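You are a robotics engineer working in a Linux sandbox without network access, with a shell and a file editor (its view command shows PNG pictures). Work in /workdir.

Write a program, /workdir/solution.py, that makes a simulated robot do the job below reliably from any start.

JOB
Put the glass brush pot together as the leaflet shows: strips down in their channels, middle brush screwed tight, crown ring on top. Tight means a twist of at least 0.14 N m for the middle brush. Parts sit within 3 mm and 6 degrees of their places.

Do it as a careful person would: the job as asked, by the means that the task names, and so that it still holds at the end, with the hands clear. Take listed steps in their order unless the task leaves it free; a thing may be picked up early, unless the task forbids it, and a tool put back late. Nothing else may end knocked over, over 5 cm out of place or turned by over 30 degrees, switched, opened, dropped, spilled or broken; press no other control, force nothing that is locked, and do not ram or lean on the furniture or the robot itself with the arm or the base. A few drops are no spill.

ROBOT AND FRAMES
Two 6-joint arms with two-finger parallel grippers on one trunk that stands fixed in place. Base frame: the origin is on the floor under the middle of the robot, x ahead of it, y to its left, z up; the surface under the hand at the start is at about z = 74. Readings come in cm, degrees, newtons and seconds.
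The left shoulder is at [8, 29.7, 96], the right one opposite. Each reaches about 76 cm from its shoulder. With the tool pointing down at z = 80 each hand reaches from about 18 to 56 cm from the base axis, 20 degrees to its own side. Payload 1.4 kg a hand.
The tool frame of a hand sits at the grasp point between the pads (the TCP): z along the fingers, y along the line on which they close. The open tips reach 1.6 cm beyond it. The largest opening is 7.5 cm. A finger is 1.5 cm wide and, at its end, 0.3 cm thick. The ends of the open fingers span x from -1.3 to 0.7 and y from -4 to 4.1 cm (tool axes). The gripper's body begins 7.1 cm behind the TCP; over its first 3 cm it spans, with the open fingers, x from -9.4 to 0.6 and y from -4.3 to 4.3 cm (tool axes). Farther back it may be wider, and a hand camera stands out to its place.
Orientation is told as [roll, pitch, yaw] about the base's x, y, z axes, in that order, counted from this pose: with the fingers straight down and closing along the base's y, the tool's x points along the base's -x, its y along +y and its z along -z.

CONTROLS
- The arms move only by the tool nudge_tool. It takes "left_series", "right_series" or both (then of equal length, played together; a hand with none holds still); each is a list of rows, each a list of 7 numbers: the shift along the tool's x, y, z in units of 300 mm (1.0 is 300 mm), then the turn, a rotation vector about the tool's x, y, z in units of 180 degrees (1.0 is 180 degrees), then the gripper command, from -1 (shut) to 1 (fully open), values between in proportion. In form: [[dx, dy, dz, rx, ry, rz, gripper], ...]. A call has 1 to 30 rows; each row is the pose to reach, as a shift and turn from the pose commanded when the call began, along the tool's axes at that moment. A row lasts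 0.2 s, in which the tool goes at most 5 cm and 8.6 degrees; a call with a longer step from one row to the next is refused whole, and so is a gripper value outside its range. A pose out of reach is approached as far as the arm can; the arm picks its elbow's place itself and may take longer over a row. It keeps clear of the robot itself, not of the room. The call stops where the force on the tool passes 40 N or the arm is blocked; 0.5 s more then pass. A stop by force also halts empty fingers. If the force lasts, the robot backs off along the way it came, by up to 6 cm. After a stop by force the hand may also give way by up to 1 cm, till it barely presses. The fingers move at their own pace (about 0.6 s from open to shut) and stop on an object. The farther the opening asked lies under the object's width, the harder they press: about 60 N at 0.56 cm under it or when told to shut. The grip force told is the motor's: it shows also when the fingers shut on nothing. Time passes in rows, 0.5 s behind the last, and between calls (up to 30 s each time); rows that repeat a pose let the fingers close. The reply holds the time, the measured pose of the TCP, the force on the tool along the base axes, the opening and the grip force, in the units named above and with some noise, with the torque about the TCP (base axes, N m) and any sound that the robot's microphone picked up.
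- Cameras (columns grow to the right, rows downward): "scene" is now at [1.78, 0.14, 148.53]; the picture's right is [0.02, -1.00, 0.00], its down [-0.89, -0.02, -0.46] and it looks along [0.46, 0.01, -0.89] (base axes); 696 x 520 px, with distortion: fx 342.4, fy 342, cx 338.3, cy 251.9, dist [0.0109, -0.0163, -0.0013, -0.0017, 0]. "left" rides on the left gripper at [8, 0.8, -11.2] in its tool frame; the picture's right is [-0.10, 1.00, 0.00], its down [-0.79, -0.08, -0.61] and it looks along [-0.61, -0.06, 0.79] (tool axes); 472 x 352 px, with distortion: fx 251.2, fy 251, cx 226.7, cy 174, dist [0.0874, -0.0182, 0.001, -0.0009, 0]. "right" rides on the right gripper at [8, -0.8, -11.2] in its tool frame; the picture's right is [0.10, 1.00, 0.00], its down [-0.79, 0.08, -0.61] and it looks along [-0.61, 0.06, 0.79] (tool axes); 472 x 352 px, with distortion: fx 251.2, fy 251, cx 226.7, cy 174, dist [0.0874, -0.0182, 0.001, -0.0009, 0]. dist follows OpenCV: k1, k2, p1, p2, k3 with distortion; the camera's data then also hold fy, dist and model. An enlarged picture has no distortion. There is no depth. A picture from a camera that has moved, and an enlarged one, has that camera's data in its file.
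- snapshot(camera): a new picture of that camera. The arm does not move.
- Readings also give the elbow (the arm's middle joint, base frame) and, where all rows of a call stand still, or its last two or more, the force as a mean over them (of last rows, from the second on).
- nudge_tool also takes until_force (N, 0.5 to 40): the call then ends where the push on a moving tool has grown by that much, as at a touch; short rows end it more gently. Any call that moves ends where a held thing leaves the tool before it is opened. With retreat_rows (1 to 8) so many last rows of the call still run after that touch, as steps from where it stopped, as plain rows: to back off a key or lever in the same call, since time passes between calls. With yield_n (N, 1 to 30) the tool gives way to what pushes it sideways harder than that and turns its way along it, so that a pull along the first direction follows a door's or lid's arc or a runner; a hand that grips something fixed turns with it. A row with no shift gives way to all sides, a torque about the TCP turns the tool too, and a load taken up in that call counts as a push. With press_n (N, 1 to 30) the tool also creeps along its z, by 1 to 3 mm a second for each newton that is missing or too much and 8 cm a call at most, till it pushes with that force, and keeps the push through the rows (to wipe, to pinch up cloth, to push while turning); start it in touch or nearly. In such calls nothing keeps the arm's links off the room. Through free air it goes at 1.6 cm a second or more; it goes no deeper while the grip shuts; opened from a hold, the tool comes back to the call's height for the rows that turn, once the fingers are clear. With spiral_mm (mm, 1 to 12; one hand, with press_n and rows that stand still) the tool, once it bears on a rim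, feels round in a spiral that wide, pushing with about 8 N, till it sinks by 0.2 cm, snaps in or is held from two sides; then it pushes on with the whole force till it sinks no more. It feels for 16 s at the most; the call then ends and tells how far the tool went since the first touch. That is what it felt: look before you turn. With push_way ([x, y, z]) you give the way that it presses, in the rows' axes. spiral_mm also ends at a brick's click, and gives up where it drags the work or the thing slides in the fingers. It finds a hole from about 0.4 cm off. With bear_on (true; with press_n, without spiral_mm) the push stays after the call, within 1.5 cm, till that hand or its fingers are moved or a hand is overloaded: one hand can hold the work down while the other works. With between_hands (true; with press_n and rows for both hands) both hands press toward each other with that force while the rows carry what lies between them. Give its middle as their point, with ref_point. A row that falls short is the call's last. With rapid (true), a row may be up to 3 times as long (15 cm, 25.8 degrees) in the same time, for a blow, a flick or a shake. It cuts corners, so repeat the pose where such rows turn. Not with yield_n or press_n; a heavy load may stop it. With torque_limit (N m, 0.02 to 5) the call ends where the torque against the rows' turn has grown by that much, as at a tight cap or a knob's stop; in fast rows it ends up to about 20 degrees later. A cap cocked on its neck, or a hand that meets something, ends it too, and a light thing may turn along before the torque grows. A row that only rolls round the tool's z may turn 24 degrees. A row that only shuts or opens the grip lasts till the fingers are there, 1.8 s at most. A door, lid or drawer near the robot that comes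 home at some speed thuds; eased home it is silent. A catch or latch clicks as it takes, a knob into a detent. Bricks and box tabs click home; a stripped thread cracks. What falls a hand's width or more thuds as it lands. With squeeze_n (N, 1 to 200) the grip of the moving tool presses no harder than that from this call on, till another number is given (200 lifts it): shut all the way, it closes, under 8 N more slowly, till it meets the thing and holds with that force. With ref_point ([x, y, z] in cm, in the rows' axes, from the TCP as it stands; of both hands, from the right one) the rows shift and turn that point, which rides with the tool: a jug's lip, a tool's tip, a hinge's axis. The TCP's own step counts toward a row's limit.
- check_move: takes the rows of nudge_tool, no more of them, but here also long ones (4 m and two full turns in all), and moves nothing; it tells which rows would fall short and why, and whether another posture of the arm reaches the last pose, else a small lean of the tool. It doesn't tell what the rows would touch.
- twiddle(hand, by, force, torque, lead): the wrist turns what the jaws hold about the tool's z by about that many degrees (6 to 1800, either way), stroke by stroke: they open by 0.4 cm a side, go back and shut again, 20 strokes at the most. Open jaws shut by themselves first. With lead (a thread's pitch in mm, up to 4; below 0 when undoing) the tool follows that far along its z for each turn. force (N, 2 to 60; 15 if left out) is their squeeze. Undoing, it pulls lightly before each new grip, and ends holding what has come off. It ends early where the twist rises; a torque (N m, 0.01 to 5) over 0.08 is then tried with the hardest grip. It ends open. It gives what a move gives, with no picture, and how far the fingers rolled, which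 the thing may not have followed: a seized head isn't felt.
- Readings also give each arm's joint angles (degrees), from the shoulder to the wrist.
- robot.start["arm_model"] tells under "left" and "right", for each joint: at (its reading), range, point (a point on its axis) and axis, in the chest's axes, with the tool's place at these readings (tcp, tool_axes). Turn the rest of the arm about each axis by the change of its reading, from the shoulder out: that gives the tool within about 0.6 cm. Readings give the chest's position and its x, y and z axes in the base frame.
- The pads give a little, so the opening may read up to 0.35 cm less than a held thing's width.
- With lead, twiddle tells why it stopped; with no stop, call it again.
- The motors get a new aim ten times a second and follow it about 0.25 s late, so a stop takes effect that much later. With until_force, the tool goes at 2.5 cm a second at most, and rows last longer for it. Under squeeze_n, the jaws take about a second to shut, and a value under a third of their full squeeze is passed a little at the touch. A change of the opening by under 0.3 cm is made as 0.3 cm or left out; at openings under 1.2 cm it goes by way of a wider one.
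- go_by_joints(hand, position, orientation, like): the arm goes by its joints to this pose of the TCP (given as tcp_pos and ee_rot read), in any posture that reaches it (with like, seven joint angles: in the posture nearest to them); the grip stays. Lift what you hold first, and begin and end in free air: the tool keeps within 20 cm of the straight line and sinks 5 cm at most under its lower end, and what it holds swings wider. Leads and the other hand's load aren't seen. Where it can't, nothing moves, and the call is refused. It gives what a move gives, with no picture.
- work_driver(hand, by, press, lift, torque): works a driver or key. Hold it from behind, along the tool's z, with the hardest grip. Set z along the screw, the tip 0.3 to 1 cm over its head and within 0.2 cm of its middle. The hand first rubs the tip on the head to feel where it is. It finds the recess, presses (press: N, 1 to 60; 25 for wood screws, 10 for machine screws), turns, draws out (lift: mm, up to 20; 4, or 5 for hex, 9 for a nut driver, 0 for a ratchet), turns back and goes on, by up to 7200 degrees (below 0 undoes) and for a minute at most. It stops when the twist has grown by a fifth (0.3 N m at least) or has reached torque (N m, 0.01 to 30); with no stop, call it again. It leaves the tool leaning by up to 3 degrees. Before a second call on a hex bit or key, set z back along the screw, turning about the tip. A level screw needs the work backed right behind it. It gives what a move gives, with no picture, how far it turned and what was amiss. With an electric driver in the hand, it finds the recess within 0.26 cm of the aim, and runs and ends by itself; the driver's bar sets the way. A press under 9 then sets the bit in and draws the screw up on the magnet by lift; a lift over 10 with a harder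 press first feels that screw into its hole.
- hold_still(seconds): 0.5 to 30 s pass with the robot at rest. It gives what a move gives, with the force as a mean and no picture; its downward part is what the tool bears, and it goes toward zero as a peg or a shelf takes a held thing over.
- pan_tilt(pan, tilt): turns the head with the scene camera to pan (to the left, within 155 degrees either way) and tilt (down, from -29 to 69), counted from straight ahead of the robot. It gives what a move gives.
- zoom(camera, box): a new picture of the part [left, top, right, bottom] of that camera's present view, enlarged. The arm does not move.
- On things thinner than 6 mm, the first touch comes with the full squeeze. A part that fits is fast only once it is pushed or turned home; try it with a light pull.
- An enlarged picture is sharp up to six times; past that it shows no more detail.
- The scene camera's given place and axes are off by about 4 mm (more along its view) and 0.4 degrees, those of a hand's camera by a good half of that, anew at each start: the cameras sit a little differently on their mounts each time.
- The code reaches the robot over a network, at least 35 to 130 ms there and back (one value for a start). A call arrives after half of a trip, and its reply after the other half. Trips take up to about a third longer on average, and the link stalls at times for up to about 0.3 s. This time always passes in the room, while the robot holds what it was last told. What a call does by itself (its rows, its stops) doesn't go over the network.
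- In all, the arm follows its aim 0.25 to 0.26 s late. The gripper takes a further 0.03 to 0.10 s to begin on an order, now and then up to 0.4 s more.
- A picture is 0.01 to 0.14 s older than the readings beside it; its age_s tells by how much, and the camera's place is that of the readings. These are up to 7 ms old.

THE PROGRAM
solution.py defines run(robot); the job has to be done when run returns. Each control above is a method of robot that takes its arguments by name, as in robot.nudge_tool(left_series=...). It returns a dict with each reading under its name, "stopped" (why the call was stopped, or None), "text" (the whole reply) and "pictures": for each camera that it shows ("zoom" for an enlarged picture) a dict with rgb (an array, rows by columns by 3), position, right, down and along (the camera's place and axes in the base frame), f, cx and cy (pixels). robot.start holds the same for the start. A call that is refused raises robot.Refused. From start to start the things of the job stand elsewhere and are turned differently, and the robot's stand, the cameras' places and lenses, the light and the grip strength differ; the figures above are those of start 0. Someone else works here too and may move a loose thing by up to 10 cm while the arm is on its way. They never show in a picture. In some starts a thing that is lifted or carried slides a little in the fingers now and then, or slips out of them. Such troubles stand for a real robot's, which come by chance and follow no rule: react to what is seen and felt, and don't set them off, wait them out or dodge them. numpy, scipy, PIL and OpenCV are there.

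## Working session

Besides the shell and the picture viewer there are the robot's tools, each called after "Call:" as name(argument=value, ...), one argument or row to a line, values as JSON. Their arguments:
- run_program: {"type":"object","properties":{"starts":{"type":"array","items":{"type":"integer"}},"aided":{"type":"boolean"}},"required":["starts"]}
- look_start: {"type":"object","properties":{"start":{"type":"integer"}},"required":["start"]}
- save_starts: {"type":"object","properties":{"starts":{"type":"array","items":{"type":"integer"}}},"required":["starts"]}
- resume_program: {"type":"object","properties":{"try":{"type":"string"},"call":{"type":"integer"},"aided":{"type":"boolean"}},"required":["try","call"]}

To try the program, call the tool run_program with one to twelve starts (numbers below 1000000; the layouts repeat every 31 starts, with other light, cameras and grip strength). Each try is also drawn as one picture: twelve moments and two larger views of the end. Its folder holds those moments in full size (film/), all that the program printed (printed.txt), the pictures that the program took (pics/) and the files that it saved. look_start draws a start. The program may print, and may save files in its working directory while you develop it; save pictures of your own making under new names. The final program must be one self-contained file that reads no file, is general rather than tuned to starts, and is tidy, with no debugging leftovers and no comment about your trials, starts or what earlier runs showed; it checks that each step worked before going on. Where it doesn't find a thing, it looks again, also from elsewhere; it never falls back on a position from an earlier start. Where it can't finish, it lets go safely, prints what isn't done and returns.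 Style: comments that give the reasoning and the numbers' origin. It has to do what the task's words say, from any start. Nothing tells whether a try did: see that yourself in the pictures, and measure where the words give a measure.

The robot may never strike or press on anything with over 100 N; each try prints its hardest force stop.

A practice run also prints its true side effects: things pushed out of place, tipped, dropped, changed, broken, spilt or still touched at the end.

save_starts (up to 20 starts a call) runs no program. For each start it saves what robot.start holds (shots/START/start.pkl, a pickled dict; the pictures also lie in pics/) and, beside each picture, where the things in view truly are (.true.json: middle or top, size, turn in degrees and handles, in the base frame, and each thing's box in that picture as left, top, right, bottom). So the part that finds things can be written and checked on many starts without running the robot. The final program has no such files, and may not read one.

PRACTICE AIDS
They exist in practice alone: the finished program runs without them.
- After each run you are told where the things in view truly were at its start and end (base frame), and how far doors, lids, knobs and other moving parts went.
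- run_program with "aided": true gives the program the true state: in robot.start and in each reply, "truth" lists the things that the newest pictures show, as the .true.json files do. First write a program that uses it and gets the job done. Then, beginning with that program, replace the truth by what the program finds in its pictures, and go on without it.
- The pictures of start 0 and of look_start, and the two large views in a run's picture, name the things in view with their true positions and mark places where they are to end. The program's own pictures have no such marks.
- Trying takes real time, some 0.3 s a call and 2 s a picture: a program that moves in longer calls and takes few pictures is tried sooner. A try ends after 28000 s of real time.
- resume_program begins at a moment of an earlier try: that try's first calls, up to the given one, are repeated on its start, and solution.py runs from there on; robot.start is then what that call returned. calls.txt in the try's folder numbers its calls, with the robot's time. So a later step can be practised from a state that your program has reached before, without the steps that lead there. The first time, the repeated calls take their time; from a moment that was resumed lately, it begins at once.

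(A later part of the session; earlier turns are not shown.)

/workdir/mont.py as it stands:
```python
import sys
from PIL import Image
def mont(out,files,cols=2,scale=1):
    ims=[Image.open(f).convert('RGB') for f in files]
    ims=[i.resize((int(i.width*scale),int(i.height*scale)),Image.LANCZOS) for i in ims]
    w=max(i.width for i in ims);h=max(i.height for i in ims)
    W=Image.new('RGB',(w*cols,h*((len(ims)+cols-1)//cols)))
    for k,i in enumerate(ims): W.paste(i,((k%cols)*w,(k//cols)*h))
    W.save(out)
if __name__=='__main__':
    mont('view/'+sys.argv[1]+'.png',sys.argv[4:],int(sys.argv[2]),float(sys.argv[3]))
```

```bash
cd /workdir && sed -n 190,225p runs/023_start106/trace.txt | cut -c1-220; echo ======; sed -n 288,320p runs/023_start94/trace.txt | cut -c1-220; echo =====; sed -n 228,300p runs/023_start66/trace.txt | cut -c1-220
```

```text
[379 t528 r1350 c92]   lowered to [-0.1   0.12  0.21] for 0.00 F [ 0.9 -0.6  1. ]
[381 t531 r1354 c92]   released at 0.00
[384 t537 r1364 c93]   pot now [-0.   -0.01  0.  ] [-0.   0.   0.1] share 0.77 tried 271.00
[385 t537 r1367 c94] SEATS strip [3] 0.97/30/-0.08 1.00/35/-0.02 0.89/31/0.04 0.00/0/0.00 0.97/31/-0.07 0.89/31/-0.07
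[388 t542 r1374 c94] TAKE  left STRIP [54.35 11.96 75.65] w2.4 z12.0 lean120 open 3.20 q [-20.  62. -27. -53. -30. -55.]
[390 t545 r1381 c95]   recog STRIP [0. 0. 0.] [0. 0. 0.] share 0.00 [0.] like 4.99 sd [0.49 0.49 0.36]
[393 t548 r1385 c95]   reach left 3 calls, off [ 0.03  0.09 -0.15] 0.09 F [ 1.9 -0.4  0. ] misses [0.34, 0.21]
[395 t551 r1389 c95]   reach left 2 calls, off [ 0.03 -0.07  0.07] 0.30 F [-3.3  0.9  1. ] misses [0.24]
[396 t552 r1390 c95]   gap 2.30
[399 t558 r1404 c95] TAKE  right STRIP [44.16 14.44 84.51] w1.3 z12.2 lean30 open 3.70 q [ 31.  55. -28. -67.  47. -15.]
[402 t561 r1413 c96]   recog STRIP [-0.17  0.26 -0.23] [ 1.2 -0.1 -0.2] share 0.92 [100.  59.] like 5.36 sd [0.02 0.16 0.1 ]
[403 t564 r1417 c96]   reach right 1 calls, off [-0.06 -0.08  0.07] 0.49 F [-7.4 -4.3  0.7] misses []
[410 t570 r1429 c96]   reach right 7 calls, off [ 0.21 -0.13 -0.17] 0.61 F [ 2.9 -3.   1.2] misses [1.17, 0.58, 0.5, 0.37, 0.32, 0.32]
[411 t572 r1431 c96] PRINT Setback: the fingers closed to 0.0 cm on something 1.3 cm wide.
[418 t583 r1458 c96]   pot now [-0.   -0.01  0.  ] [-0.   0.   0.1] share 0.79 tried 271.00
[419 t583 r1461 c98] SEATS strip [3] 0.97/30/-0.07 1.00/35/-0.01 0.89/31/0.04 0.00/0/0.00 0.94/30/-0.06 0.86/30/-0.07
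[420 t589 r1471 c98] TAKE  right STRIP [42.28 10.3  88.17] w1.3 z12.2 lean30 open 3.70 q [ 28.  34.  10. -91.  40. -47.]
[423 t592 r1480 c99]   recog STRIP [ 0.03 -0.31  0.05] [-0.7 -0.1  0. ] share 0.97 [96. 66.] like 5.30 sd [0.02 0.15 0.11]
[425 t595 r1486 c99]   reach right 2 calls, off [-0.13  0.02  0.02] 0.49 F [-6.1 -2.6  1.5] misses [0.44]
[432 t602 r1498 c99]   reach right 7 calls, off [ 0.12 -0.07 -0.05] 0.23 F [ 1.7 -6.1  2.1] misses [0.93, 0.6, 0.38, 0.23, 0.17, 0.16]
[433 t603 r1500 c99] PRINT Setback: the fingers closed to 0.0 cm on something 1.3 cm wide.
[439 t614 r1522 c99]   pot now [-0.   -0.01  0.  ] [-0.   0.   0.1] share 0.78 tried 270.00
[440 t614 r1526 c101] SEATS strip [3] 0.97/29/-0.08 0.97/34/-0.01 0.91/32/0.04 0.00/0/0.00 0.97/31/-0.06 0.89/31/-0.07
[441 t619 r1535 c102] TAKE  right STRIP [36.4   4.73 87.86] w1.3 z12.2 lean30 open 3.70 q [ 29.  43. -23. -33.  38. -11.]
[444 t622 r1544 c102]   recog STRIP [ 0.09 -0.05 -0.2 ] [ 0.1 -0.1  1.1] share 0.97 [100.  74.] like 6.64 sd [0.02 0.15 0.1 ]
[445 t624 r1552 c102]   reach right 1 calls, off [ 0.11 -0.05  0.09] 0.09 F [ 0.7 -0.7  0.5] misses []
[452 t631 r1565 c102]   reach right 7 calls, off [ 0.17 -0.21 -0.28] 0.84 F [ 1.7 -6.4  0.7] misses [1.14, 0.63, 0.45, 0.46, 0.43, 0.42]
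[453 t632 r1567 c102] PRINT Setback: the fingers closed to 0.0 cm on something 1.3 cm wide.
[459 t642 r1586 c102]   pot now [-0.   -0.01  0.  ] [-0.   0.   0.1] share 0.77 tried 271.00
[460 t642 r1590 c104] SEATS strip [3] 0.97/29/-0.09 0.97/34/-0.01 0.91/32/0.04 0.00/0/0.00 0.94/30/-0.06 0.83/29/-0.07
[460 t642 r1590 c104] LAY DOWN
[460 t642 r1591 c104]   resting places 0 43
[466 t654 r1611 c105]   pot now [-0.   -0.01  0.  ] [-0.   0.   0.1] share 0.77 tried 271.00
[467 t654 r1614 c107] SEATS strip [3] 0.97/30/-0.08 1.00/35/-0.02 0.89/31/0.04 0.00/0/0.00 0.94/30/-0.06 0.89/31/-0.06
[472 t661 r1628 c109] located STRIP [33.22 31.27 75.37] z [ 0.99 -0.15  0.02] x [-0.03 -0.02  1.  ] share 0.91 like 17.83
[472 t661 r1628 c109] TAKE  left STRIP [33.01 31.13 75.64] w2.4 z5.9 lean90 open 3.80 q [  1.  27.  39. -70.  -1.  -6.]
======
[568 t866 r2012 c196]   reach right 2 calls, off [ 0.03 -0.02 -0.07] 0.32 F [-1.1 -0.4 -2.1] misses [0.17]
[570 t866 r2015 c197]   recog BRUSH [-0.02  0.02 -0.06] [0.1 0.2 0.1] share 0.63 [115.  91.] like 33.53 sd [0.03 0.05 0.02]
[570 t866 r2015 c197]   held off seat [ 0.02 -0.06  0.47] [-0.1  0.1  0.3] vs truth [-0.25  0.18  0.17]
[571 t866 r2018 c197]   pot now [-0. -0.  0.] [-0.  0. -0.] share 0.60 tried 225.00
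[572 t868 r2020 c197]     step [ 0.07 -0.04  0.43]
[573 t868 r2022 c197]     step [-0.05  0.03  0.1 ]
[574 t869 r2024 c197]     step [-0.03  0.05 -0.13]
[575 t870 r2026 c197]     step [ 0.02  0.03 -0.41]
[579 t873 r2039 c198]   recog BRUSH [-0.72  0.29  0.12] [1.1 2.9 0.8] share 0.56 [97. 78.] like 29.53 sd [0.03 0.08 0.03]
[579 t873 r2039 c198]   held off seat [ 0.09  0.3  -1.09] [0.6 0.8 1.3] vs truth [-0.29  0.19  0.11]
[579 t873 r2039 c198]   MISSED
[582 t882 r2067 c202]   POT NOT SEEN left
[584 t882 r2073 c203]   recog BRUSH [ 0.8  -0.58 -0.25] [-0.9 -2.3 -0.7] share 0.66 [137.  88.] like 30.98 sd [0.05 0.03 0.02]
[584 t882 r2073 c203]   held off seat [-0.11 -0.03 -0.7 ] [0.8 1.5 0.2] vs truth [ 0.16  0.05 -0.  ]
[588 t893 r2102 c207]   POT NOT SEEN left
[590 t893 r2108 c208]   recog BRUSH [ 0.1  -0.29 -0.1 ] [-0.6  0.2 -1.5] share 0.51 [ 83.  58. 106.] like 25.59 sd [0.04 0.04 0.02]
[590 t893 r2108 c208]   held off seat [-0.43 -0.07 -0.62] [ 0.6  2.8 -1.1] vs truth [ 0.05 -0.04  0.07]
[592 t898 r2115 c208]   reach right 2 calls, off [-0.03  0.    0.01] 0.09 F [1.7 0.2 0.6] misses [0.36]
[594 t898 r2119 c208]   recog BRUSH [-0.05  0.19  0.05] [ 0.7 -0.   0.1] share 0.61 [81. 95.] like 23.39 sd [0.03 0.05 0.03]
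[594 t898 r2119 c208]   held off seat [-0.07  0.19  0.66] [ 0.6 -0.   0.1] vs truth [-0.03  0.04  0.06]
[595 t898 r2122 c208]   pot now [-0.01 -0.    0.  ] [-0.  0. -0.] share 0.57 tried 186.00
[596 t899 r2124 c208]     step [-0.09  0.1   0.62]
[597 t900 r2125 c208]     step [ 0.04 -0.09  0.54]
[598 t901 r2127 c208]     step [ 0.02 -0.05  0.33]
[599 t902 r2129 c208]     step [-0.04 -0.03 -0.05]
[600 t902 r2131 c208]     step [-0.18 -0.08 -0.44]
[604 t905 r2142 c209]   recog BRUSH [-0.7   0.2   0.16] [0.6 2.5 0.1] share 0.56 [90. 75.] like 27.62 sd [0.03 0.06 0.03]
[604 t905 r2142 c209]   held off seat [ 0.13  0.12 -1.08] [-0.   0.4  0.6] vs truth [-0.13  0.1   0.12]
[604 t905 r2142 c209]   MISSED
[605 t907 r2147 c209] PRINT Setback: the middle brush missed its place.
[610 t916 r2169 c209]   pot now [-0.01  0.    0.  ] [-0.  0. -0.] share 0.56 tried 256.00
[611 t916 r2171 c209] SEATS middle brush [0] 0.00/0/0.00
[611 t916 r2171 c209] LINE UP right [ 52.18 -15.21  75.8 ] q [ 34.  17.   7. -80. -62. -33.]
=====
[433 t614 r1429 c127]   gap 3.02
[434 t616 r1434 c127] LINE UP left [40.01 -0.66 75.8 ] q [-61.  17.   1. -55.  69.  52.]
[438 t625 r1459 c128]   pot now [-0.   -0.01 -0.  ] [ 0. -0.  0.] share 0.50 tried 48.00
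[440 t630 r1474 c130]   POT NOT SEEN right
[442 t630 r1479 c130]   recog BRUSH [-0.03  0.26  0.26] [ 1.6 -1.9  0. ] share 0.88 [169.   0.] like 5.29 sd [0.05 0.15 0.02]
[442 t630 r1479 c130]   held off seat [-0.12  0.29  2.19] [ 1.9 -1.8 -0.1] vs truth [ 0.03 -0.01  0.18]
[444 t635 r1491 c132]   POT NOT SEEN right
[446 t635 r1496 c133]   recog BRUSH [-0.09 -0.14  0.04] [ 0.5 -0.9 -0.1] share 0.80 [135.   0. 147.] like 21.37 sd [0.04 0.05 0.02]
[446 t635 r1496 c133]   held off seat [-0.2   0.03  2.09] [ 1.6 -1.7 -0.3] vs truth [-0.01 -0.23  0.09]
[448 t639 r1501 c133]   reach left 2 calls, off [-0.08  0.01  0.06] 0.31 F [-1.2  0.  -0.8] misses [0.17]
[450 t639 r1504 c133]   recog BRUSH [-0.08 -0.02 -0.05] [-0.1  0.1  0. ] share 0.83 [161.   0.] like 15.75 sd [0.1  0.07 0.02]
[450 t639 r1504 c133]   held off seat [-0.12 -0.06  0.61] [-0.3 -0.   0.2] vs truth [-0.12 -0.33  0.01]
[451 t639 r1507 c133]   pot now [-0.   -0.02 -0.  ] [-0. -0.  0.] share 0.51 tried 51.00
[452 t640 r1508 c133]     step [-0.05  0.01  0.37]
[453 t641 r1510 c133]     step [ 0.04 -0.1   0.25]
[454 t642 r1512 c133]     step [ 0.03  0.02 -0.06]
[455 t643 r1514 c133]     step [ 0.14 -0.08 -0.09]
[456 t644 r1516 c133]     step [ 0.12 -0.1  -0.17]
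[457 t644 r1518 c133]     step [ 0.01 -0.03 -0.57]
[461 t647 r1531 c133]   recog BRUSH [-0.38 -0.18  0.1 ] [0.2 0.2 0.3] share 0.90 [173.   0.] like 17.22 sd [0.12 0.08 0.02]
[461 t647 r1531 c133]   held off seat [ 0.08 -0.12 -1.24] [ 0.  -1.2  0.9] vs truth [-0.17 -0.44 -0.04]
[461 t647 r1531 c133]   ENTERED
[462 t649 r1535 c133] PRINT Setback: the middle brush met something on its way in.
[468 t659 r1560 c134]   pot now [-0.01 -0.   -0.  ] [0. 0. 0.] share 0.82 tried 245.00
[469 t659 r1562 c134] SEATS middle brush [0] 0.10/10/1.76
[469 t659 r1563 c134] LINE UP left [40.01 -0.66 75.8 ] q [-23.  13.   9. -71. -66. -37.]
[472 t665 r1578 c134]   pot now [-0.01  0.   -0.  ] [0. 0. 0.] share 0.84 tried 213.00
[474 t672 r1595 c138]   POT NOT SEEN right
[476 t672 r1600 c139]   recog BRUSH [0.33 0.19 0.01] [-0.1 -0.9 -0.1] share 0.61 [158.  70.] like 26.34 sd [0.05 0.03 0.02]
[476 t672 r1600 c139]   held off seat [0.08 0.22 2.06] [-0.1 -0.6  0.5] vs truth [0.03 0.04 0.16]
[480 t685 r1631 c145]   POT NOT SEEN right
[482 t685 r1635 c146]   recog BRUSH [0.38 0.12 0.03] [-0.1 -1.1  0.9] share 0.66 [156.  55. 165.] like 23.85 sd [0.03 0.03 0.02]
[482 t685 r1635 c146]   held off seat [0.3  0.23 2.08] [-0.1 -1.2  1.5] vs truth [ 0.01 -0.09  0.17]
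[483 t688 r1639 c146]   reach left 1 calls, off [ 0.08 -0.01  0.09] 0.20 F [1.4 0.7 1.1] misses []
[485 t688 r1642 c146]   recog BRUSH [-0.   -0.11  0.07] [-0.1 -0.   0. ] share 0.59 [147.  69.] like 21.11 sd [0.03 0.08 0.02]
[485 t688 r1642 c146]   held off seat [-0.02 -0.02  0.76] [-0.1 -0.  -0.2] vs truth [-0.11 -0.08  0.16]
[486 t688 r1644 c146]   pot now [-0.01  0.    0.  ] [-0. -0.  0.] share 0.76 tried 99.00
[487 t690 r1646 c146]     step [0.01 0.1  0.74]
[488 t691 r1648 c146]     step [0.05 0.03 0.33]
[489 t692 r1650 c146]     step [ 0.01 -0.06 -0.11]
[490 t692 r1651 c146]     step [ 0.02 -0.04 -0.35]
[493 t694 r1659 c146]   recog BRUSH [ 0.05 -0.08 -0.01] [0.2 0.1 0.1] share 0.56 [144.  62.] like 28.77 sd [0.04 0.1  0.02]
[493 t694 r1659 c146]   held off seat [ 0.07 -0.1  -2.  ] [ 0.4  0.  -0. ] vs truth [-0.16 -0.04  0.2 ]
[493 t694 r1659 c146]   ENTERED
[500 t704 r1683 c146]   lowered to [ 0.07 -0.14  0.56] for 0.40 F [-0.7  0.8  0.8]
[502 t706 r1688 c146]   released at 0.00
[505 t713 r1698 c147]   pot now [-0.  0. -0.] [0. 0. 0.] share 0.85 tried 244.00
[506 t713 r1700 c147] SEATS middle brush [] 0.75/71/0.34
[509 t716 r1706 c147]   pot now [-0.  0. -0.] [ 0.  0. -0.] share 0.84 tried 244.00
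[510 t716 r1707 c147] SEATS middle brush [] 0.75/71/0.34
[512 t720 r1715 c147]   pot now [-0.  0. -0.] [0.  0.  0.1] share 0.83 tried 165.00
[513 t722 r1717 c147]   reach left 1 calls, off [ 0.05 -0.06  0.12] 0.52 F [-4.7  5.4 -0.3] misses []
[514 t723 r1719 c147]   reach left 1 calls, off [-0.05 -0.16  0.05] 0.56 F [-5.5  7.  -1.8] misses []
[520 t737 r1748 c147]   reach left 2 calls, off [ 0.04 -0.05  0.07] 0.47 F [ 3.  -5.8  0.7] misses [0.28]
[525 t750 r1776 c147]   reach left 1 calls, off [ 0.    0.09 -0.02] 0.38 F [ 1.2 -0.7  1.3] misses []
[532 t765 r1804 c147]   reach left 3 calls, off [ 0.05  0.02 -0.04] 0.18 F [ 1.  -2.1  0.4] misses [0.27, 0.33]
[538 t779 r1836 c147]   reach left 2 calls, off [-0.04  0.05 -0.12] 0.46 F [-0.4  1.4 -1.2] misses [0.28]
[544 t792 r1860 c148]   reach left 2 calls, off [-0.02  0.07 -0.19] 0.46 F [ 0.1  0.7 -1.1] misses [0.33]
[549 t805 r1883 c148]   reach left 1 calls, off [-0.03 -0.02 -0.  ] 0.40 F [ 0.8 -0.6  0.3] misses []
[555 t819 r1909 c148]   reach left 2 calls, off [-0.   -0.07 -0.1 ] 0.30 F [ 1.3  0.4 -0.5] misses [0.26]
[560 t833 r1935 c148]   reach left 1 calls, off [ 0.08  0.1  -0.09] 0.11 F [-1.1  1.4  0.3] misses []
[566 t847 r1959 c148]   reach left 2 calls, off [ 0.04 -0.13  0.13] 0.17 F [ 5.6 -7.   2.3] misses [0.33]
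[568 t851 r1967 c148]    ! nudge_tool stopped in row 4 (left hand): the torque grew by the amount asked; the commanded pose is now the measured one 
[572 t857 r1977 c148]   pot now [-0. -0. -0.] [ 0.  0. -0.] share 0.83 tried 245.00
[573 t857 r1979 c148] SEATS middle brush [] 0.79/72/-0.03
[575 t859 r1982 c148]   pot now [-0.01 -0.   -0.  ] [ 0.  0. -0.] share 0.84 tried 244.00
[576 t859 r1984 c149] SEATS crown ring [0] 0.18/43/0.79
[578 t861 r1992 c151] TAKE  right RING [ 40.17 -33.16  76.11] w2.9 z-0.9 lean20 open 5.30 q [ -2.  18.  46. -73.  18.  56.]
[580 t867 r2000 c152]   recog RING [-0.25 -0.16 -0.11] [-0.1  0.1  0. ] share 0.98 [180.] like 51.97 sd [0.01 0.02 0.02]
[581 t869 r2002 c152]   reach right 1 calls, off [0.09 0.01 0.13] 0.25 F [-1.6  0.   3.5] misses []
[582 t870 r2005 c152]   reach right 1 calls, off [-0.08  0.    0.04] 0.39 F [-0.2 -0.9  1. ] misses []
[583 t872 r2006 c152] PRINT Setback: the fingers closed to 0.0 cm on something 2.9 cm wide.
[587 t877 r2015 c152]   pot now [-0. -0. -0.] [ 0.  0. -0.] share 0.84 tried 244.00
```

```bash
cd /workdir && cat dev/callpic.py; sed -n 385,412p runs/023_start106/calls.txt | cut -c1-200; ls runs/023_start106/ runs/023_start106/film; cat src/g_plan.py
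```

```text
import sys,glob,re
sys.path.insert(0,'/workdir')
from mont import mont
files=[]
for a in sys.argv[2:]:
    run,n=a.split(':')
    calls=[l.split() for l in open(f'/workdir/runs/{run}/calls.txt')]
    z=[int(c[0]) for c in calls if c and c[0].isdigit() and c[-1]=='zoom']
    pics=sorted(glob.glob(f'/workdir/runs/{run}/pics/*_zoom.png'),key=lambda f:int(re.search(r'(\d+)_zoom',f).group(1)))
    k=min(range(len(z)),key=lambda i:abs(z[i]-int(n)));print(a,z[k],pics[k]);files.append(pics[k])
mont('/workdir/view/a.png',files,int(sys.argv[1]),1)
385 537.3 s zoom
386 540.2 s nudge_tool
387 541.7 s nudge_tool
388 541.8 s zoom
389 545.0 s nudge_tool
390 545.1 s zoom
391 546.8 s nudge_tool
392 547.7 s nudge_tool
393 548.5 s nudge_tool
394 550.1 s nudge_tool
395 551.0 s nudge_tool
396 552.0 s nudge_tool
397 553.8 s nudge_tool
398 556.7 s nudge_tool
399 558.2 s nudge_tool
400 561.4 s nudge_tool
401 561.6 s zoom
402 561.7 s zoom
403 563.9 s nudge_tool
404 565.5 s nudge_tool
405 566.4 s nudge_tool
406 567.2 s nudge_tool
407 568.1 s nudge_tool
408 568.9 s nudge_tool
409 569.7 s nudge_tool
410 570.5 s nudge_tool
411 571.6 s nudge_tool
412 572.6 s nudge_tool
runs/023_start106/:
calls.txt
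film
film.png
log.pkl
pics
printed.txt
solution.py
trace.txt

runs/023_start106/film:
00_0s.png
01_28s.png
02_66s.png
03_110s.png
04_157s.png
05_228s.png
06_355s.png
07_490s.png
08_639s.png
09_751s.png
10_884s.png
11_1023s.png


# ---------------------------------------------------------------- choosing grips

STANDOFF = 6.0  # a hand comes to a grip, and leaves it, this far along its fingers
LIFT = 7.0      # takes a part over the holders, and the brush off its peg
WIDE = 4.0      # the fingers open this much more than its width to leave a part on the table
SWEEP = 6.0     # length of a stroke that pushes a strip along the table
HANDY = 36.0    # this far from its foot, an arm can close its hand from all sides
HOVER = 2.0     # above its entry a part is first looked at


class Hold:
    """An arm's grip on a part, and how wide its fingers open for it."""

    def __init__(self, arm, pose, width, opening):
        self.arm, self.pose, self.width, self.opening = arm, pose, width, opening


class Planner:
    """Rates grips by the room that they leave. Scores are points, and -inf where a grip can't be had."""

    def __init__(self, rig):
        self.rig, self.bench = rig, rig.bench
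        self.mishaps = []  # tool poses at which something went wrong
        self.places_known = {}

    def gaps(self, arm, tools, openings, blocks):
        """The arm's least gap at each pose; beyond the fingers it has to keep 0.6 cm more."""
        balls = arm.balls(arm.solve(tools), np.broadcast_to(openings, tools.shape[:-2]))
        balls[..., 3] += 0.6 * (balls[..., 3] > 1)
        return np.minimum(room(blocks, balls), own_gap(balls) + 1.2)

    def ease(self, arm, tools):
        """Up to three points for joints far from their ends all along a way (the second axis)."""
        least = joint_room(arm.solve(tools)).min(1)
        return np.where(least > 3, np.minimum(least, 15) / 5, -np.inf)

    def dread(self, tools):
        """Points off for being near an earlier mishap."""
        points = np.zeros(tools.shape[:-2])
        for mishap in self.mishaps:
            cm, degrees = distance(mishap, tools)
            points += 3 * np.exp(-(cm / 3) ** 2 - (degrees / 35) ** 2)
        return points

    def picks(self, arm, thing, grips):
        """For each of the grips, the score of picking the thing up, and the best way to do so."""
        part, blocks = thing.part, self.bench.blocks(without=thing)
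        poses = (part.turns[:, None] @ grips.poses).reshape(-1, 4, 4)
        tools, widths = thing.pose @ poses, np.tile(grips.widths, len(part.turns))
        way = tools[:, None] @ shift(z=-np.array([0, 1.5, 3.5, STANDOFF]))
        scores = self.ease(arm, np.concatenate([way, shift(z=LIFT) @ tools[:, None]], 1))
        scores[room([], placed_balls(tools, hand_balls(widths))) < 0] = -np.inf
        # The fingers open as wide as there is room for, by up to 1.2 cm a side, with 0.4 to spare.
        spare, live = np.zeros(len(tools)), np.flatnonzero(scores > -np.inf)
        for side in (0.2, 0.6, 1.1, 1.6):
            gaps = self.gaps(arm, way[live], widths[live, None] + 2 * side, blocks).min(1, initial=9)
            if side == 0.2:
                scores[live] += 5 * np.minimum(gaps, 0.35)
            live = live[gaps > 0]
            spare[live] = side
        scores = np.where(spare > 0.2, scores + 2.5 * spare - self.dread(tools) - 6 * thing.doubt, -np.inf)
        # What lies under something else had better wait.
        above = [block for other in self.bench.loose if other is not thing for block in other.blocks]
        if room(above, placed_balls(shift(z=np.array([1.5, 3.0])) @ thing.pose, part.balls)).min() < -0.2:
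            scores -= 4
        # Between equals, the nearer arm takes it.
        scores -= length(thing.pose[:3, 3] - arm.foot[:3, 3]) / 40
        count = len(grips.poses)
        best = scores.reshape(-1, count).argmax(0) * count + np.arange(count)
        holds = [Hold(arm, poses[k], widths[k], widths[k] + 2 * max(spare[k] - 0.4, 0.4)) for k in best]
        return scores[best] - grips.costs, holds

    def places(self, arm, part, seats, poses, widths):
        """For seats (rows) and grips (columns), the score of putting the part in, and the height to let go at."""
        heights = np.unique(np.minimum([0.0, 0.7, 1.5, 2.5, 4.0, 6.0], part.drop))
        blocks = self.bench.blocks(loose=False)
        if part is RING:
            blocks.append(tube(-1.6, 1.6, Pot.FLOOR, Pot.KNOB).at(self.bench.pot.pose))
        tools = (seats[:, None] @ poses).reshape(-1, 4, 4)
        widths = np.tile(widths, len(seats))
        way = shift(z=np.linspace(part.drop, part.entry + HOVER + 0.5, 3)) @ tools[:, None]
        scores, release = np.full((2, len(tools)), -np.inf)
        ease = self.ease(arm, way)
        live = np.flatnonzero(ease > -np.inf)
        live = live[self.gaps(arm, way[live], widths[live, None], blocks).min(1, initial=9) > 0.2]
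        for height in heights[::-1]:
            out = shift(z=height) @ tools[live, None] @ shift(z=-np.array([0, 2.0, STANDOFF]))
            points = np.minimum(ease[live], self.ease(arm, out))
            live, out, points = (values[points > -np.inf] for values in (live, out, points))
            free = self.gaps(arm, out, widths[live, None] + 1.2, blocks).min(1, initial=9) > 0.15
            live = live[free]
            scores[live], release[live] = points[free] - 0.5 * height, height
        # It helps if the head sees the entry past the hand.
        for index in np.flatnonzero(scores > -np.inf) if part is STRIP else ():
            entry = placed(seats[index // len(poses)], [(0, 0, part.entry), (0, 0, part.entry + 3)])
            scores[index] -= blocked(self.rig.head[:3, 3], entry, arm.balls(arm.solve(way[index, -1]), 2.0)).mean()
        return scores.reshape(len(seats), -1), release.reshape(len(seats), -1)

    def all_places(self, arm, part):
        """places for all seats and grips of a part; they are worked out anew only if the pot has moved."""
        seats, grips = self.bench.pot.pose @ part.seats, part.grips
        key = arm, part, self.bench.pot.pose.tobytes()
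        if key not in self.places_known:
            self.places_known[key] = self.places(arm, part, seats, grips.poses, grips.widths)[0]
        return self.places_known[key] - self.dread(seats[:, None] @ grips.poses)

    def onward(self, arm, part, free, passes):
        """all_places for the free seats, if a strip may change hands so many times first, at four points each."""
        scores, grips = self.all_places(arm, part)[free], part.grips
        if part is not STRIP or not passes:
            return scores
        others = self.onward(self.rig.other(arm), part, free, passes - 1) - grips.costs
        return np.maximum(scores, np.where(grips.partners, others[:, None], -np.inf).max(2) - 4)

    def prospects(self, thing, free):
        """For each of the free seats, the best score of getting a loose thing there, and the hold to begin with."""
        totals, holds = [], []
        for arm in self.rig.arms:
            scores, its_holds = self.picks(arm, thing, thing.part.grips)
            # At worst, it is laid down at a better place and picked up anew.
            totals.append(scores + np.maximum(self.onward(arm, thing.part, free, 2), -12))
            holds += its_holds
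        totals = np.hstack(totals)
        return totals.max(1), [holds[index] for index in totals.argmax(1)]

    def choose(self, part, free):
        """Which loose part to take next, how, and for which of the free seats; None if none can be gripped."""
        things = self.bench.known(part)
        if not things:
            return None
        scores, holds = zip(*(self.prospects(thing, free) for thing in things))
        # Seats are dealt out so that the sum is best, and then the surest pair goes first.
        table = np.maximum(scores, -50)
        row, column = max(zip(*linear_sum_assignment(table, maximize=True)), key=lambda pair: table[pair])
        return (things[row], holds[row][column], free[column]) if table[row, column] > -50 else None

    def choose_roughly(self, least):
        """A loose strip and a rough grip on it that scores more than the least; or None."""
        choice = None
        for thing in self.bench.known(STRIP):
            for arm in self.rig.arms:
                scores, holds = self.picks(arm, thing, STRIP.rough_grips)
                if scores.max() > least:
                    least, choice = scores.max(), (thing, holds[scores.argmax()])
        return choice

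    def sweeps(self, arm, thing):
        """Scores and poses (start, middle, end) of random strokes by which shut fingers push a strip into reach."""
        blocks, balls = self.bench.blocks(without=thing), placed_balls(thing.pose, STRIP.balls)
        x, y, _ = balls[:, :3].mean(0) - arm.foot[:3, 3]
        outward = np.degrees(np.arctan2(y, x))
        spots, heights, askew, slants, turns, rolls = self.rig.random.uniform(
            (1.5, 0.6, -50, 0, -50, -120), (11.5, 1.5, 50, 65, 50, 120), (6000, 6)).T
        ways = spin(Z, outward + askew + 180 * (np.hypot(x, y) > HANDY))[:, :3, X]
        tips = placed(thing.pose, np.outer(spots, UP) + (STRIP.middle[X], 0, 0))
        tips[:, Z] = thing.corners[:, Z].min() + heights
        attitudes = spin(Z, outward + turns) @ spin(Y, -slants) @ spin(Z, rolls) @ TOOL_DOWN
        tools = shift(*tips.T) @ attitudes @ shift(z=-FINGERTIP)
        # The fingers come down as near behind the strip as they can without touching it.
        behind, near = np.full(len(tools), 1.5), np.ones(len(tools), bool)
        for _ in range(12):
            hands = placed_balls((shift(*-behind * ways.T) @ tools)[near], hand_balls(0.0))
            near[near] = room(thing.blocks, hands, 0) < 0.4
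            behind += 0.4 * near
        strokes = shift(*(np.array([0, SWEEP / 2, SWEEP]) - behind[:, None]) * ways.T[..., None]) @ tools[:, None]
        points = self.ease(arm, np.concatenate([strokes, shift(z=LIFT) @ strokes], 1))
        live = np.flatnonzero((points > -np.inf) & ~near)
        # Pushed off its middle, a rod also turns: its radius of gyration is 3.7 cm.
        levers = (spots[live, None] - STRIP.middle[Z]) / 3.7
        moves = (SWEEP - 1) * (1 + levers * (STRIP.balls[:, Z] - STRIP.middle[Z]) / 3.7) / (1 + levers ** 2)
        moved = balls + moves[..., None] * np.c_[ways, 0 * spots][live, None]
        left = room(blocks, moved, 0)
        gaps = self.gaps(arm, strokes[live], 0.0, blocks).min(1, initial=9)
        # The lower and nearer the fingertips, the surer they catch the strip.
        scores = points[live] + np.minimum(left, 2) + 2 * np.minimum(gaps, 1) - behind[live] - 2 * heights[live]
        # The strip mustn't be pushed into anything, close to the table's edge, or along its own length.
        free = (gaps > 0.2) & (left > min(room(blocks, balls, 0), 0) - 0.1)
        free &= self.bench.inside(moved.mean(1)) > min(self.bench.inside(balls.mean(0)), 6)
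        free &= abs(ways[live] @ thing.pose[:3, Z]) < 0.7
        return (scores - self.dread(strokes[live, 0]))[free], strokes[live[free]]

    def choose_sweep(self):
        """A loose strip, an arm, and the start and end of its best stroke; or None."""
        best, choice = -np.inf, None
        for thing in self.bench.known(STRIP):
            for arm in self.rig.arms:
                scores, strokes = self.sweeps(arm, thing)
                if scores.max(initial=-np.inf) > best:
                    best, choice = scores.max(), (thing, arm, *strokes[scores.argmax(), ::2])
        return choice

    def seat_for(self, arm, free, wanted):
        """The seat that the arm can put its part in as it holds it, and the height to let go at; or None."""
        seats = self.bench.pot.pose @ arm.part.seats[free]
        scores, release = self.places(arm, arm.part, seats, inverse(arm.grasp)[None], np.array([arm.gap]))
        scores = scores[:, 0] - self.dread(seats @ inverse(arm.grasp)) + 2 * (np.array(free) == wanted)
        best = scores.argmax()
        # A strip that is held poorly for all seats is better passed on.
        return (free[best], release[best, 0]) if scores[best] > (-2 if arm.part is STRIP else -np.inf) else None

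    def meeting(self, giver, free, wanted, passes):
        """Where the giver is to hold its part, and how the other hand takes it there; None if that leads to no seat."""
        part, taker, grips = giver.part, self.rig.other(giver), giver.part.grips
        scores = self.onward(taker, part, free, passes - 1) + 2 * (np.array(free) == wanted)[:, None]
        scores = scores.max(0) - grips.costs
        # The two hands need room for each other as the one comes and the other goes.
        out = shift(z=-np.array([0, 2.0, STANDOFF]))
        given = placed_balls(inverse(giver.grasp) @ out, hand_balls(np.full(3, giver.gap + 2.0)))
        coming = placed_balls(grips.poses[:, None] @ out, hand_balls(np.tile(grips.widths[:, None] + 2.4, 3)))
        for balls in (given, coming):
            balls[..., 3] += 0.5 * (balls[..., 3] > 1)
        gaps = np.array([min(ball_gap(given[0], balls).min(), ball_gap(given, balls[0]).min()) for balls in coming])
        scores = np.where(gaps > 0.5, scores + np.minimum(gaps, 2.5), -np.inf)
        # The hands meet low over the table and well within its edges, in case the part falls, and not over the pot.
        random, blocks = self.rig.random, self.bench.blocks()
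        middles = random.uniform((32, -12, TABLE + 10), (56, 32, TABLE + 26), (15000, 3))
        middles = middles[length((middles - self.bench.pot.pose[:3, 3])[:, :2]) > 14]
        middles = middles[self.bench.inside(middles) > 6]
        poses = frame(Rotation.random(len(middles), random).as_matrix(), middles) @ shift(*-part.middle)
        giving = self.ease(giver, (poses @ inverse(giver.grasp))[:, None] @ out[::2])
        giving += np.minimum(self.bench.inside(middles), 16) / 3 - middles[:, Z] / 15
        poses, giving = poses[giving > -np.inf], giving[giving > -np.inf]
        for grip in [grip for grip in np.argsort(-scores)[:60] if scores[grip] > -np.inf]:
            tools = poses @ grips.poses[grip]
            points = giving + self.ease(taker, tools[:, None] @ out[::2]) - self.dread(tools)
            for best in [best for best in np.argsort(-points)[:40] if points[best] > -np.inf]:
                arms = [arm.balls(arm.solve(tool @ out[::2]), 4.0)
                        for arm, tool in ((giver, poses[best] @ inverse(giver.grasp)), (taker, tools[best]))]
                apart = min(ball_gap(a[:, None, :11], b).min() for a, b in (arms, arms[::-1]))
                clear = min(room(blocks, np.vstack(arms)).min(), room(blocks, placed_balls(poses[best], part.balls)))
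                if min(apart, clear, own_gap(np.vstack(arms)).min() + 2) > 2.5:
                    return poses[best], Hold(taker, grips.poses[grip], grips.widths[grip], grips.widths[grip] + 2.4)
        return None

    def resting_places(self, arm, tilt):
        """Random poses of the arm's part 1 cm above the table, tilted off a rest by up to so much, and their scores."""
        part, random, blocks, count = arm.part, self.rig.random, self.bench.blocks(), 12000
        rests = [rest for rest in part.rests if part is RING or rest[Z, Z] < 0.1]
        # Anywhere in the band that the head sees and the hands reach from above.
        x, y, heading, pitch = random.uniform((31, -45, 0, -tilt), (56, 45, 360, tilt), (count, 4)).T
        poses = shift(x, y) @ spin(Z, heading) @ spin(Y, pitch) @ random.choice(rests, count)
        poses = poses @ random.choice(part.turns, count) @ shift(*-part.middle)
        poses[:, Z, 3] += TABLE + 1.0 - placed(poses, part.corners)[..., Z].min(-1)
        tools = poses @ inverse(arm.grasp)
        way = np.stack([tools, tools @ shift(z=-STANDOFF), shift(z=LIFT) @ tools], 1)
        # The fingers are side by side, and open so wide that a part can't stay wedged between them.
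        live = (self.ease(arm, way) > 1) & (abs(tools[:, Z, Y]) < 0.35)
        # As it is let go, a part may roll or topple by 4 cm.
        within = self.bench.inside(placed(poses, part.corners)).min(1)
        live = np.flatnonzero(live & (within > 4))[:1000]
        loads = placed_balls(shift(z=np.array([0, LIFT])) @ poses[live, None], part.balls)
        gaps = np.minimum(self.gaps(arm, way[live], arm.gap + WIDE, blocks) * 3, room(blocks, loads, 0).min(1)[:, None])
        live, gaps = live[(gaps > 0).all(1)], gaps[(gaps > 0).all(1)].min(1)
        away = length(np.c_[x, y][live] - arm.foot[:2, 3])
        return poses[live], np.minimum(gaps, 4) + np.minimum(within[live], 10) / 2 - abs(away - HANDY) / 4

    def resting_place(self, arm, free):
        """The tool's pose that lays the arm's part down, where it is easily got to a free seat."""
        def prospect(pose):
            return max(self.prospects(Thing(arm.part, shift(z=-1.0) @ pose), free)[0].max(), -50)

        # A hand that holds a part lengthwise can't lay it flat; one end then has to touch down first.
        for tilt in (0, 30, 60):
            poses, points = self.resting_places(arm, tilt)
            if len(poses):
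                best = max(np.argsort(-points)[:12], key=lambda index: points[index] + prospect(poses[index]))
                return poses[best] @ inverse(arm.grasp)
        raise Setback(f"there is no place to lay the {arm.part.name} down")

    def stroke(self, brush):
        """The arm that can turn the seated brush farthest at one go, and its tool's poses along that stroke."""
        grips, blocks, strokes = BRUSH.knob_grips, self.bench.blocks(without=brush), []
        clockwise = shift(z=BRUSH.THREAD / 2) @ self.bench.pot.pose @ BRUSH.seats[::-1]
        for arm in self.rig.arms:
            for grip, cost in zip(grips.poses, grips.costs):
                tools = clockwise @ grip
                way = tools[:, None] @ shift(z=-np.array([0, STANDOFF]))
                points = self.ease(arm, way) - self.dread(tools)
                live = np.flatnonzero(points > -np.inf)
                points[live[self.gaps(arm, way[live], 5.5, blocks).min(1, initial=9) < 0.3]] = -np.inf
                for steps in (12, 9, 6, 4):
                    windows = (np.arange(len(tools))[:, None] + np.arange(steps + 1)) % len(tools)
                    best = windows[points[windows].min(1).argmax()]
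                    # The steeper the hand, the smaller the circle that it has to go round.
                    strokes.append((points[best].min() + steps - 3 * cost - 2 * grip[2, 2], arm, tools[best]))
        score, arm, tools = max(strokes, key=lambda stroke: stroke[0])
        if score == -np.inf:
            raise Setback("no hand can turn the middle brush")
        return arm, tools
```

```bash
cd /workdir && ./py dev/callpic.py 2 023_start106:401 023_start106:402 023_start106:422 023_start106:423; cat dev/lib.py; cat dev/wrap.py | head -80
```

```text
023_start106:401 401 /workdir/runs/023_start106/pics/446_zoom.png
023_start106:402 402 /workdir/runs/023_start106/pics/447_zoom.png
023_start106:422 422 /workdir/runs/023_start106/pics/468_zoom.png
023_start106:423 423 /workdir/runs/023_start106/pics/469_zoom.png
import glob
for f in sorted(glob.glob('/workdir/src/[a-z]_*.py')): exec(compile(open(f).read(),f,'exec'))
from dev.tools import survey, show, load, pics
import pickle,time,sys
np.set_printoptions(precision=2,suppress=True,linewidth=160)
def draw(pic,items,scale=2,im=None):
    if im is None: im=cv2.resize(np.clip(pic.rgb,0,255).astype(np.uint8),None,fx=scale,fy=scale,interpolation=cv2.INTER_CUBIC)
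    for model,pose in items:
        for c,p,o in model.outline(placed(inverse(pose),[pic.eye])[0]):
            for u in (pic.project(placed(pose,p))+.5)*scale-.5: cv2.circle(im,tuple(np.round(np.clip(u,-1e4,1e4)*16).astype(int)),14,(255,255,0) if model is not BRUSH else (0,255,0),-1,cv2.LINE_AA,4)
        if model is STRIP:
            p,o=STRIP.tufts.outline(placed(inverse(pose),[pic.eye])[0])
            for u in (pic.project(placed(pose,p))+.5)*scale-.5: cv2.circle(im,tuple(np.round(np.clip(u,-1e4,1e4)*16).astype(int)),12,(0,255,255),-1,cv2.LINE_AA,4)
        for b in getattr(model,'fittings',[]):
            for u in (pic.project(placed(pose,b.corners()))+.5)*scale-.5: cv2.circle(im,tuple(np.round(u*16).astype(int)),24,(0,255,0),-1,cv2.LINE_AA,4)
    return im
def log(path):
    out=[]
    with open(f'/workdir/runs/{path}/log.pkl','rb') as f:
        while True:
            try: out.append(pickle.load(f))
            except EOFError: return out
def unpack(d):
    d=dict(d);d['rgb']=cv2.imdecode(d['rgb'],-1);p=Picture(d,d['pose'],d['balance'],d['blockers']);p.joints,p.play=d['joints'],d['play'];return p
def unbench(d):
    b=Bench();th=lambda l:[Thing(globals()[n],p) for n,p in l]
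    b.pot=Thing(POT,d['pot']);b.furniture=th(d['furniture']);b.cloth=[Block(*c) for c in d['cloth']];b.loose=th(d['loose']);b.seated=th(d['seated']);return b

# ---- development wrapper
import pickle, time as _time, traceback
np.set_printoptions(precision=2,suppress=True,linewidth=200)
_LOG=[];_T0=_time.time();_C0=_time.process_time();_STATE={'calls':0,'truth':None,'t':0,'pics':0}
def say(*a):
    line=f'[{_STATE["calls"]} t{_STATE["t"]:.0f} r{_time.time()-_T0:.0f} c{_time.process_time()-_C0:.0f}] '+' '.join(f'{x:.2f}' if isinstance(x,(float,np.floating)) else str(x) for x in a)
    open('trace.txt','a').write(line+'\n')
def _pack(p): return dict(rgb=p.raw,f=p.focal,cx=p.centre[0],cy=p.centre[1],pose=p.pose.copy(),balance=p.balance,blockers=p.blockers,joints=p.joints,play=p.play,n=p.n)
_pinit=Picture.__init__
def _init(self,data,pose,balance,blockers):
    _pinit(self,data,pose,balance,blockers);self.raw=cv2.imencode('.jpg',np.asarray(data['rgb']),[cv2.IMWRITE_JPEG_QUALITY,98,cv2.IMWRITE_JPEG_SAMPLING_FACTOR,cv2.IMWRITE_JPEG_SAMPLING_FACTOR_444])[1];self.balance=balance;self.n=_STATE['calls']
Picture.__init__=_init
def keep(kind,**kw):
    with open('log.pkl','ab') as f: pickle.dump(dict(kind=kind,n=_STATE['calls'],truth=_STATE['truth'],**kw),f)
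class _Proxy:
    def __init__(s,r): s._r=r;s.start=r.start;s.Refused=r.Refused
    def __getattr__(s,name):
        f=getattr(s._r,name)
        def g(**kw):
            r=f(**kw);_STATE['calls']+=1;_STATE['t']=r.get('t',_STATE['t'])
            if r.get('truth'): _STATE['truth']=r['truth']
            extra=[l for l in r['text'].split('\n') if l.strip() and l.split(':')[0] not in r and 'allow a turn' not in l and 'pics/' not in l and not l.startswith(('chest','head pan'))]
            if name not in('zoom','snapshot') and (r.get('stopped') or extra): say('   !',name,r.get('stopped'),' | '.join(extra)[:300])
            _STATE['last']=r
            return r
        return g
def _things(ts): return [(_name(t.part),t.pose.copy()) for t in ts]
def _name(p): return [k for k in('POT','STRIP','BRUSH','RING','LEAFLET','STRIP_TRAY','RING_TRAY') if globals()[k] is p][0]
def _bench(b): return dict(pot=b.pot.pose,furniture=_things(b.furniture),cloth=[(c.low,c.high) for c in b.cloth],loose=_things(b.loose),seated=_things(b.seated))
def _state(rig): return dict(bench=_bench(rig.bench),head=rig.head,arms=[dict(errors=a.errors,joints=a.joints,aim=a.aim,gap=a.gap,opening=a.opening,grasp=a.grasp,part=a.part and _name(a.part),mount=a.mount,play=a.play) for a in rig.arms])
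def _hook(cls,name):
    def deco(f):
        old=getattr(cls,name)
        setattr(cls,name,lambda self,*a,**k:f(old,self,*a,**k))
    return deco
def _tw(a,b):
    t=to_twist(inverse(a)@b);return f'{t[:3]} {np.degrees(t[3:]).round(1)}'
def _gname(p,w): return 'w%.1f z%.1f lean%.0f'%(w,placed(p,[(0,0,.9)])[0,2],np.degrees(np.arccos(-p[2,2])))
@_hook(Arm,'read')
def _(old,self,reply):
    old(self,reply);self.force=np.array(reply[self.name+'_contact_force']);self.torque=np.array(reply[self.name+'_wrist_torque'])
@_hook(Arm,'calibrate')
def _(old,self,picture,pot,seen,cov):
    old(self,picture,pot,seen,cov)
    keep('cal',arm=self.name,sighting=self.sightings[-1],pot=pot)
    if len(self.sightings)>4: say('cal',self.name,len(self.sightings),'before',_tw(pot,seen),'after',_tw(pot,self.camera(picture.joints,picture.play)@inverse(picture.pose)@seen))
@_hook(Surveyor,'locate')
def _(old,self,rough,pictures):
    f=old(self,rough,pictures)
    keep('locate',part=_name(rough.part),rough=rough.pose,pictures=[_pack(p) for p in pictures],bench=_bench(self.bench),pose=f and f.pose,seen=f and f.seen)
    say('located',_name(rough.part),*([None] if f is None else (placed(f.pose,[rough.part.middle])[0],'z',f.pose[:3,2],'x',f.pose[:3,0],'share',f.share,'like',f.likeness)))
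    return f
@_hook(Surveyor,'recognise')
def _(old,self,part,pictures,expected,covariance,*a,**k):
    f=old(self,part,pictures,expected,covariance,*a,**k)
    keep('recognise',part=_name(part),expected=expected,covariance=covariance,pictures=[_pack(p) for p in pictures],pose=f.pose,seen=f.seen,**_state(self.rig))
    say('  recog',_name(part),_tw(expected,f.pose),'share',f.share,f.counts,'like',f.likeness,'sd',np.sqrt(np.diag(f.covariance))[:3])
    return f
@_hook(Rig,'send')
def _(old,self,arm,path,**k):
    aim,q=arm.aim.copy(),arm.joints.copy();s=old(self,arm,path,**k)
    keep('send',arm=arm.name,aim0=aim,q0=q,path=np.array(path),q=arm.joints.copy(),force=arm.force,torque=arm.torque,gap=arm.gap,opening=arm.opening,stopped=s,options=k,held=bool(arm.part),t=_STATE['t'])
    return s
@_hook(Rig,'reach')
def _(old,self,arm,tool,*a,**k):
    n=_STATE['calls'];_STATE['miss']=[]
    try: return old(self,arm,tool,*a,**k)
    finally: say('  reach',arm.name,_STATE['calls']-n,'calls, off',(arm.tool-tool)[:3,3],distance(arm.tool,tool)[1],'F',arm.force,'misses',_STATE['miss'])
@_hook(Job,'take')
def _(old,self,hold,thing,rough=False):
    say('TAKE','ROUGH roll %.0f'%np.degrees(np.arctan2(hold.pose[1,1],hold.pose[0,1])) if rough else '',hold.arm.name,_name(thing.part),placed(thing.pose,[thing.part.middle])[0],_gname(hold.pose,hold.width),'open',hold.opening,'q',hold.arm.solve(thing.pose@hold.pose).round())
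    keep('take',hold=hold.pose,pose=thing.pose,**_state(self.rig))
    old(self,hold,thing,rough);say('  gap',hold.arm.gap)
    if rough: self.rig.picture(hold.arm,thing.corners,2.0)
@_hook(Job,'enter')
def _(old,self,arm,entry):
    _STATE['entry']=entry
    try: r=old(self,arm,entry);say('  ENTERED' if r else '  MISSED');return r
    finally: _STATE['entry']=None
```

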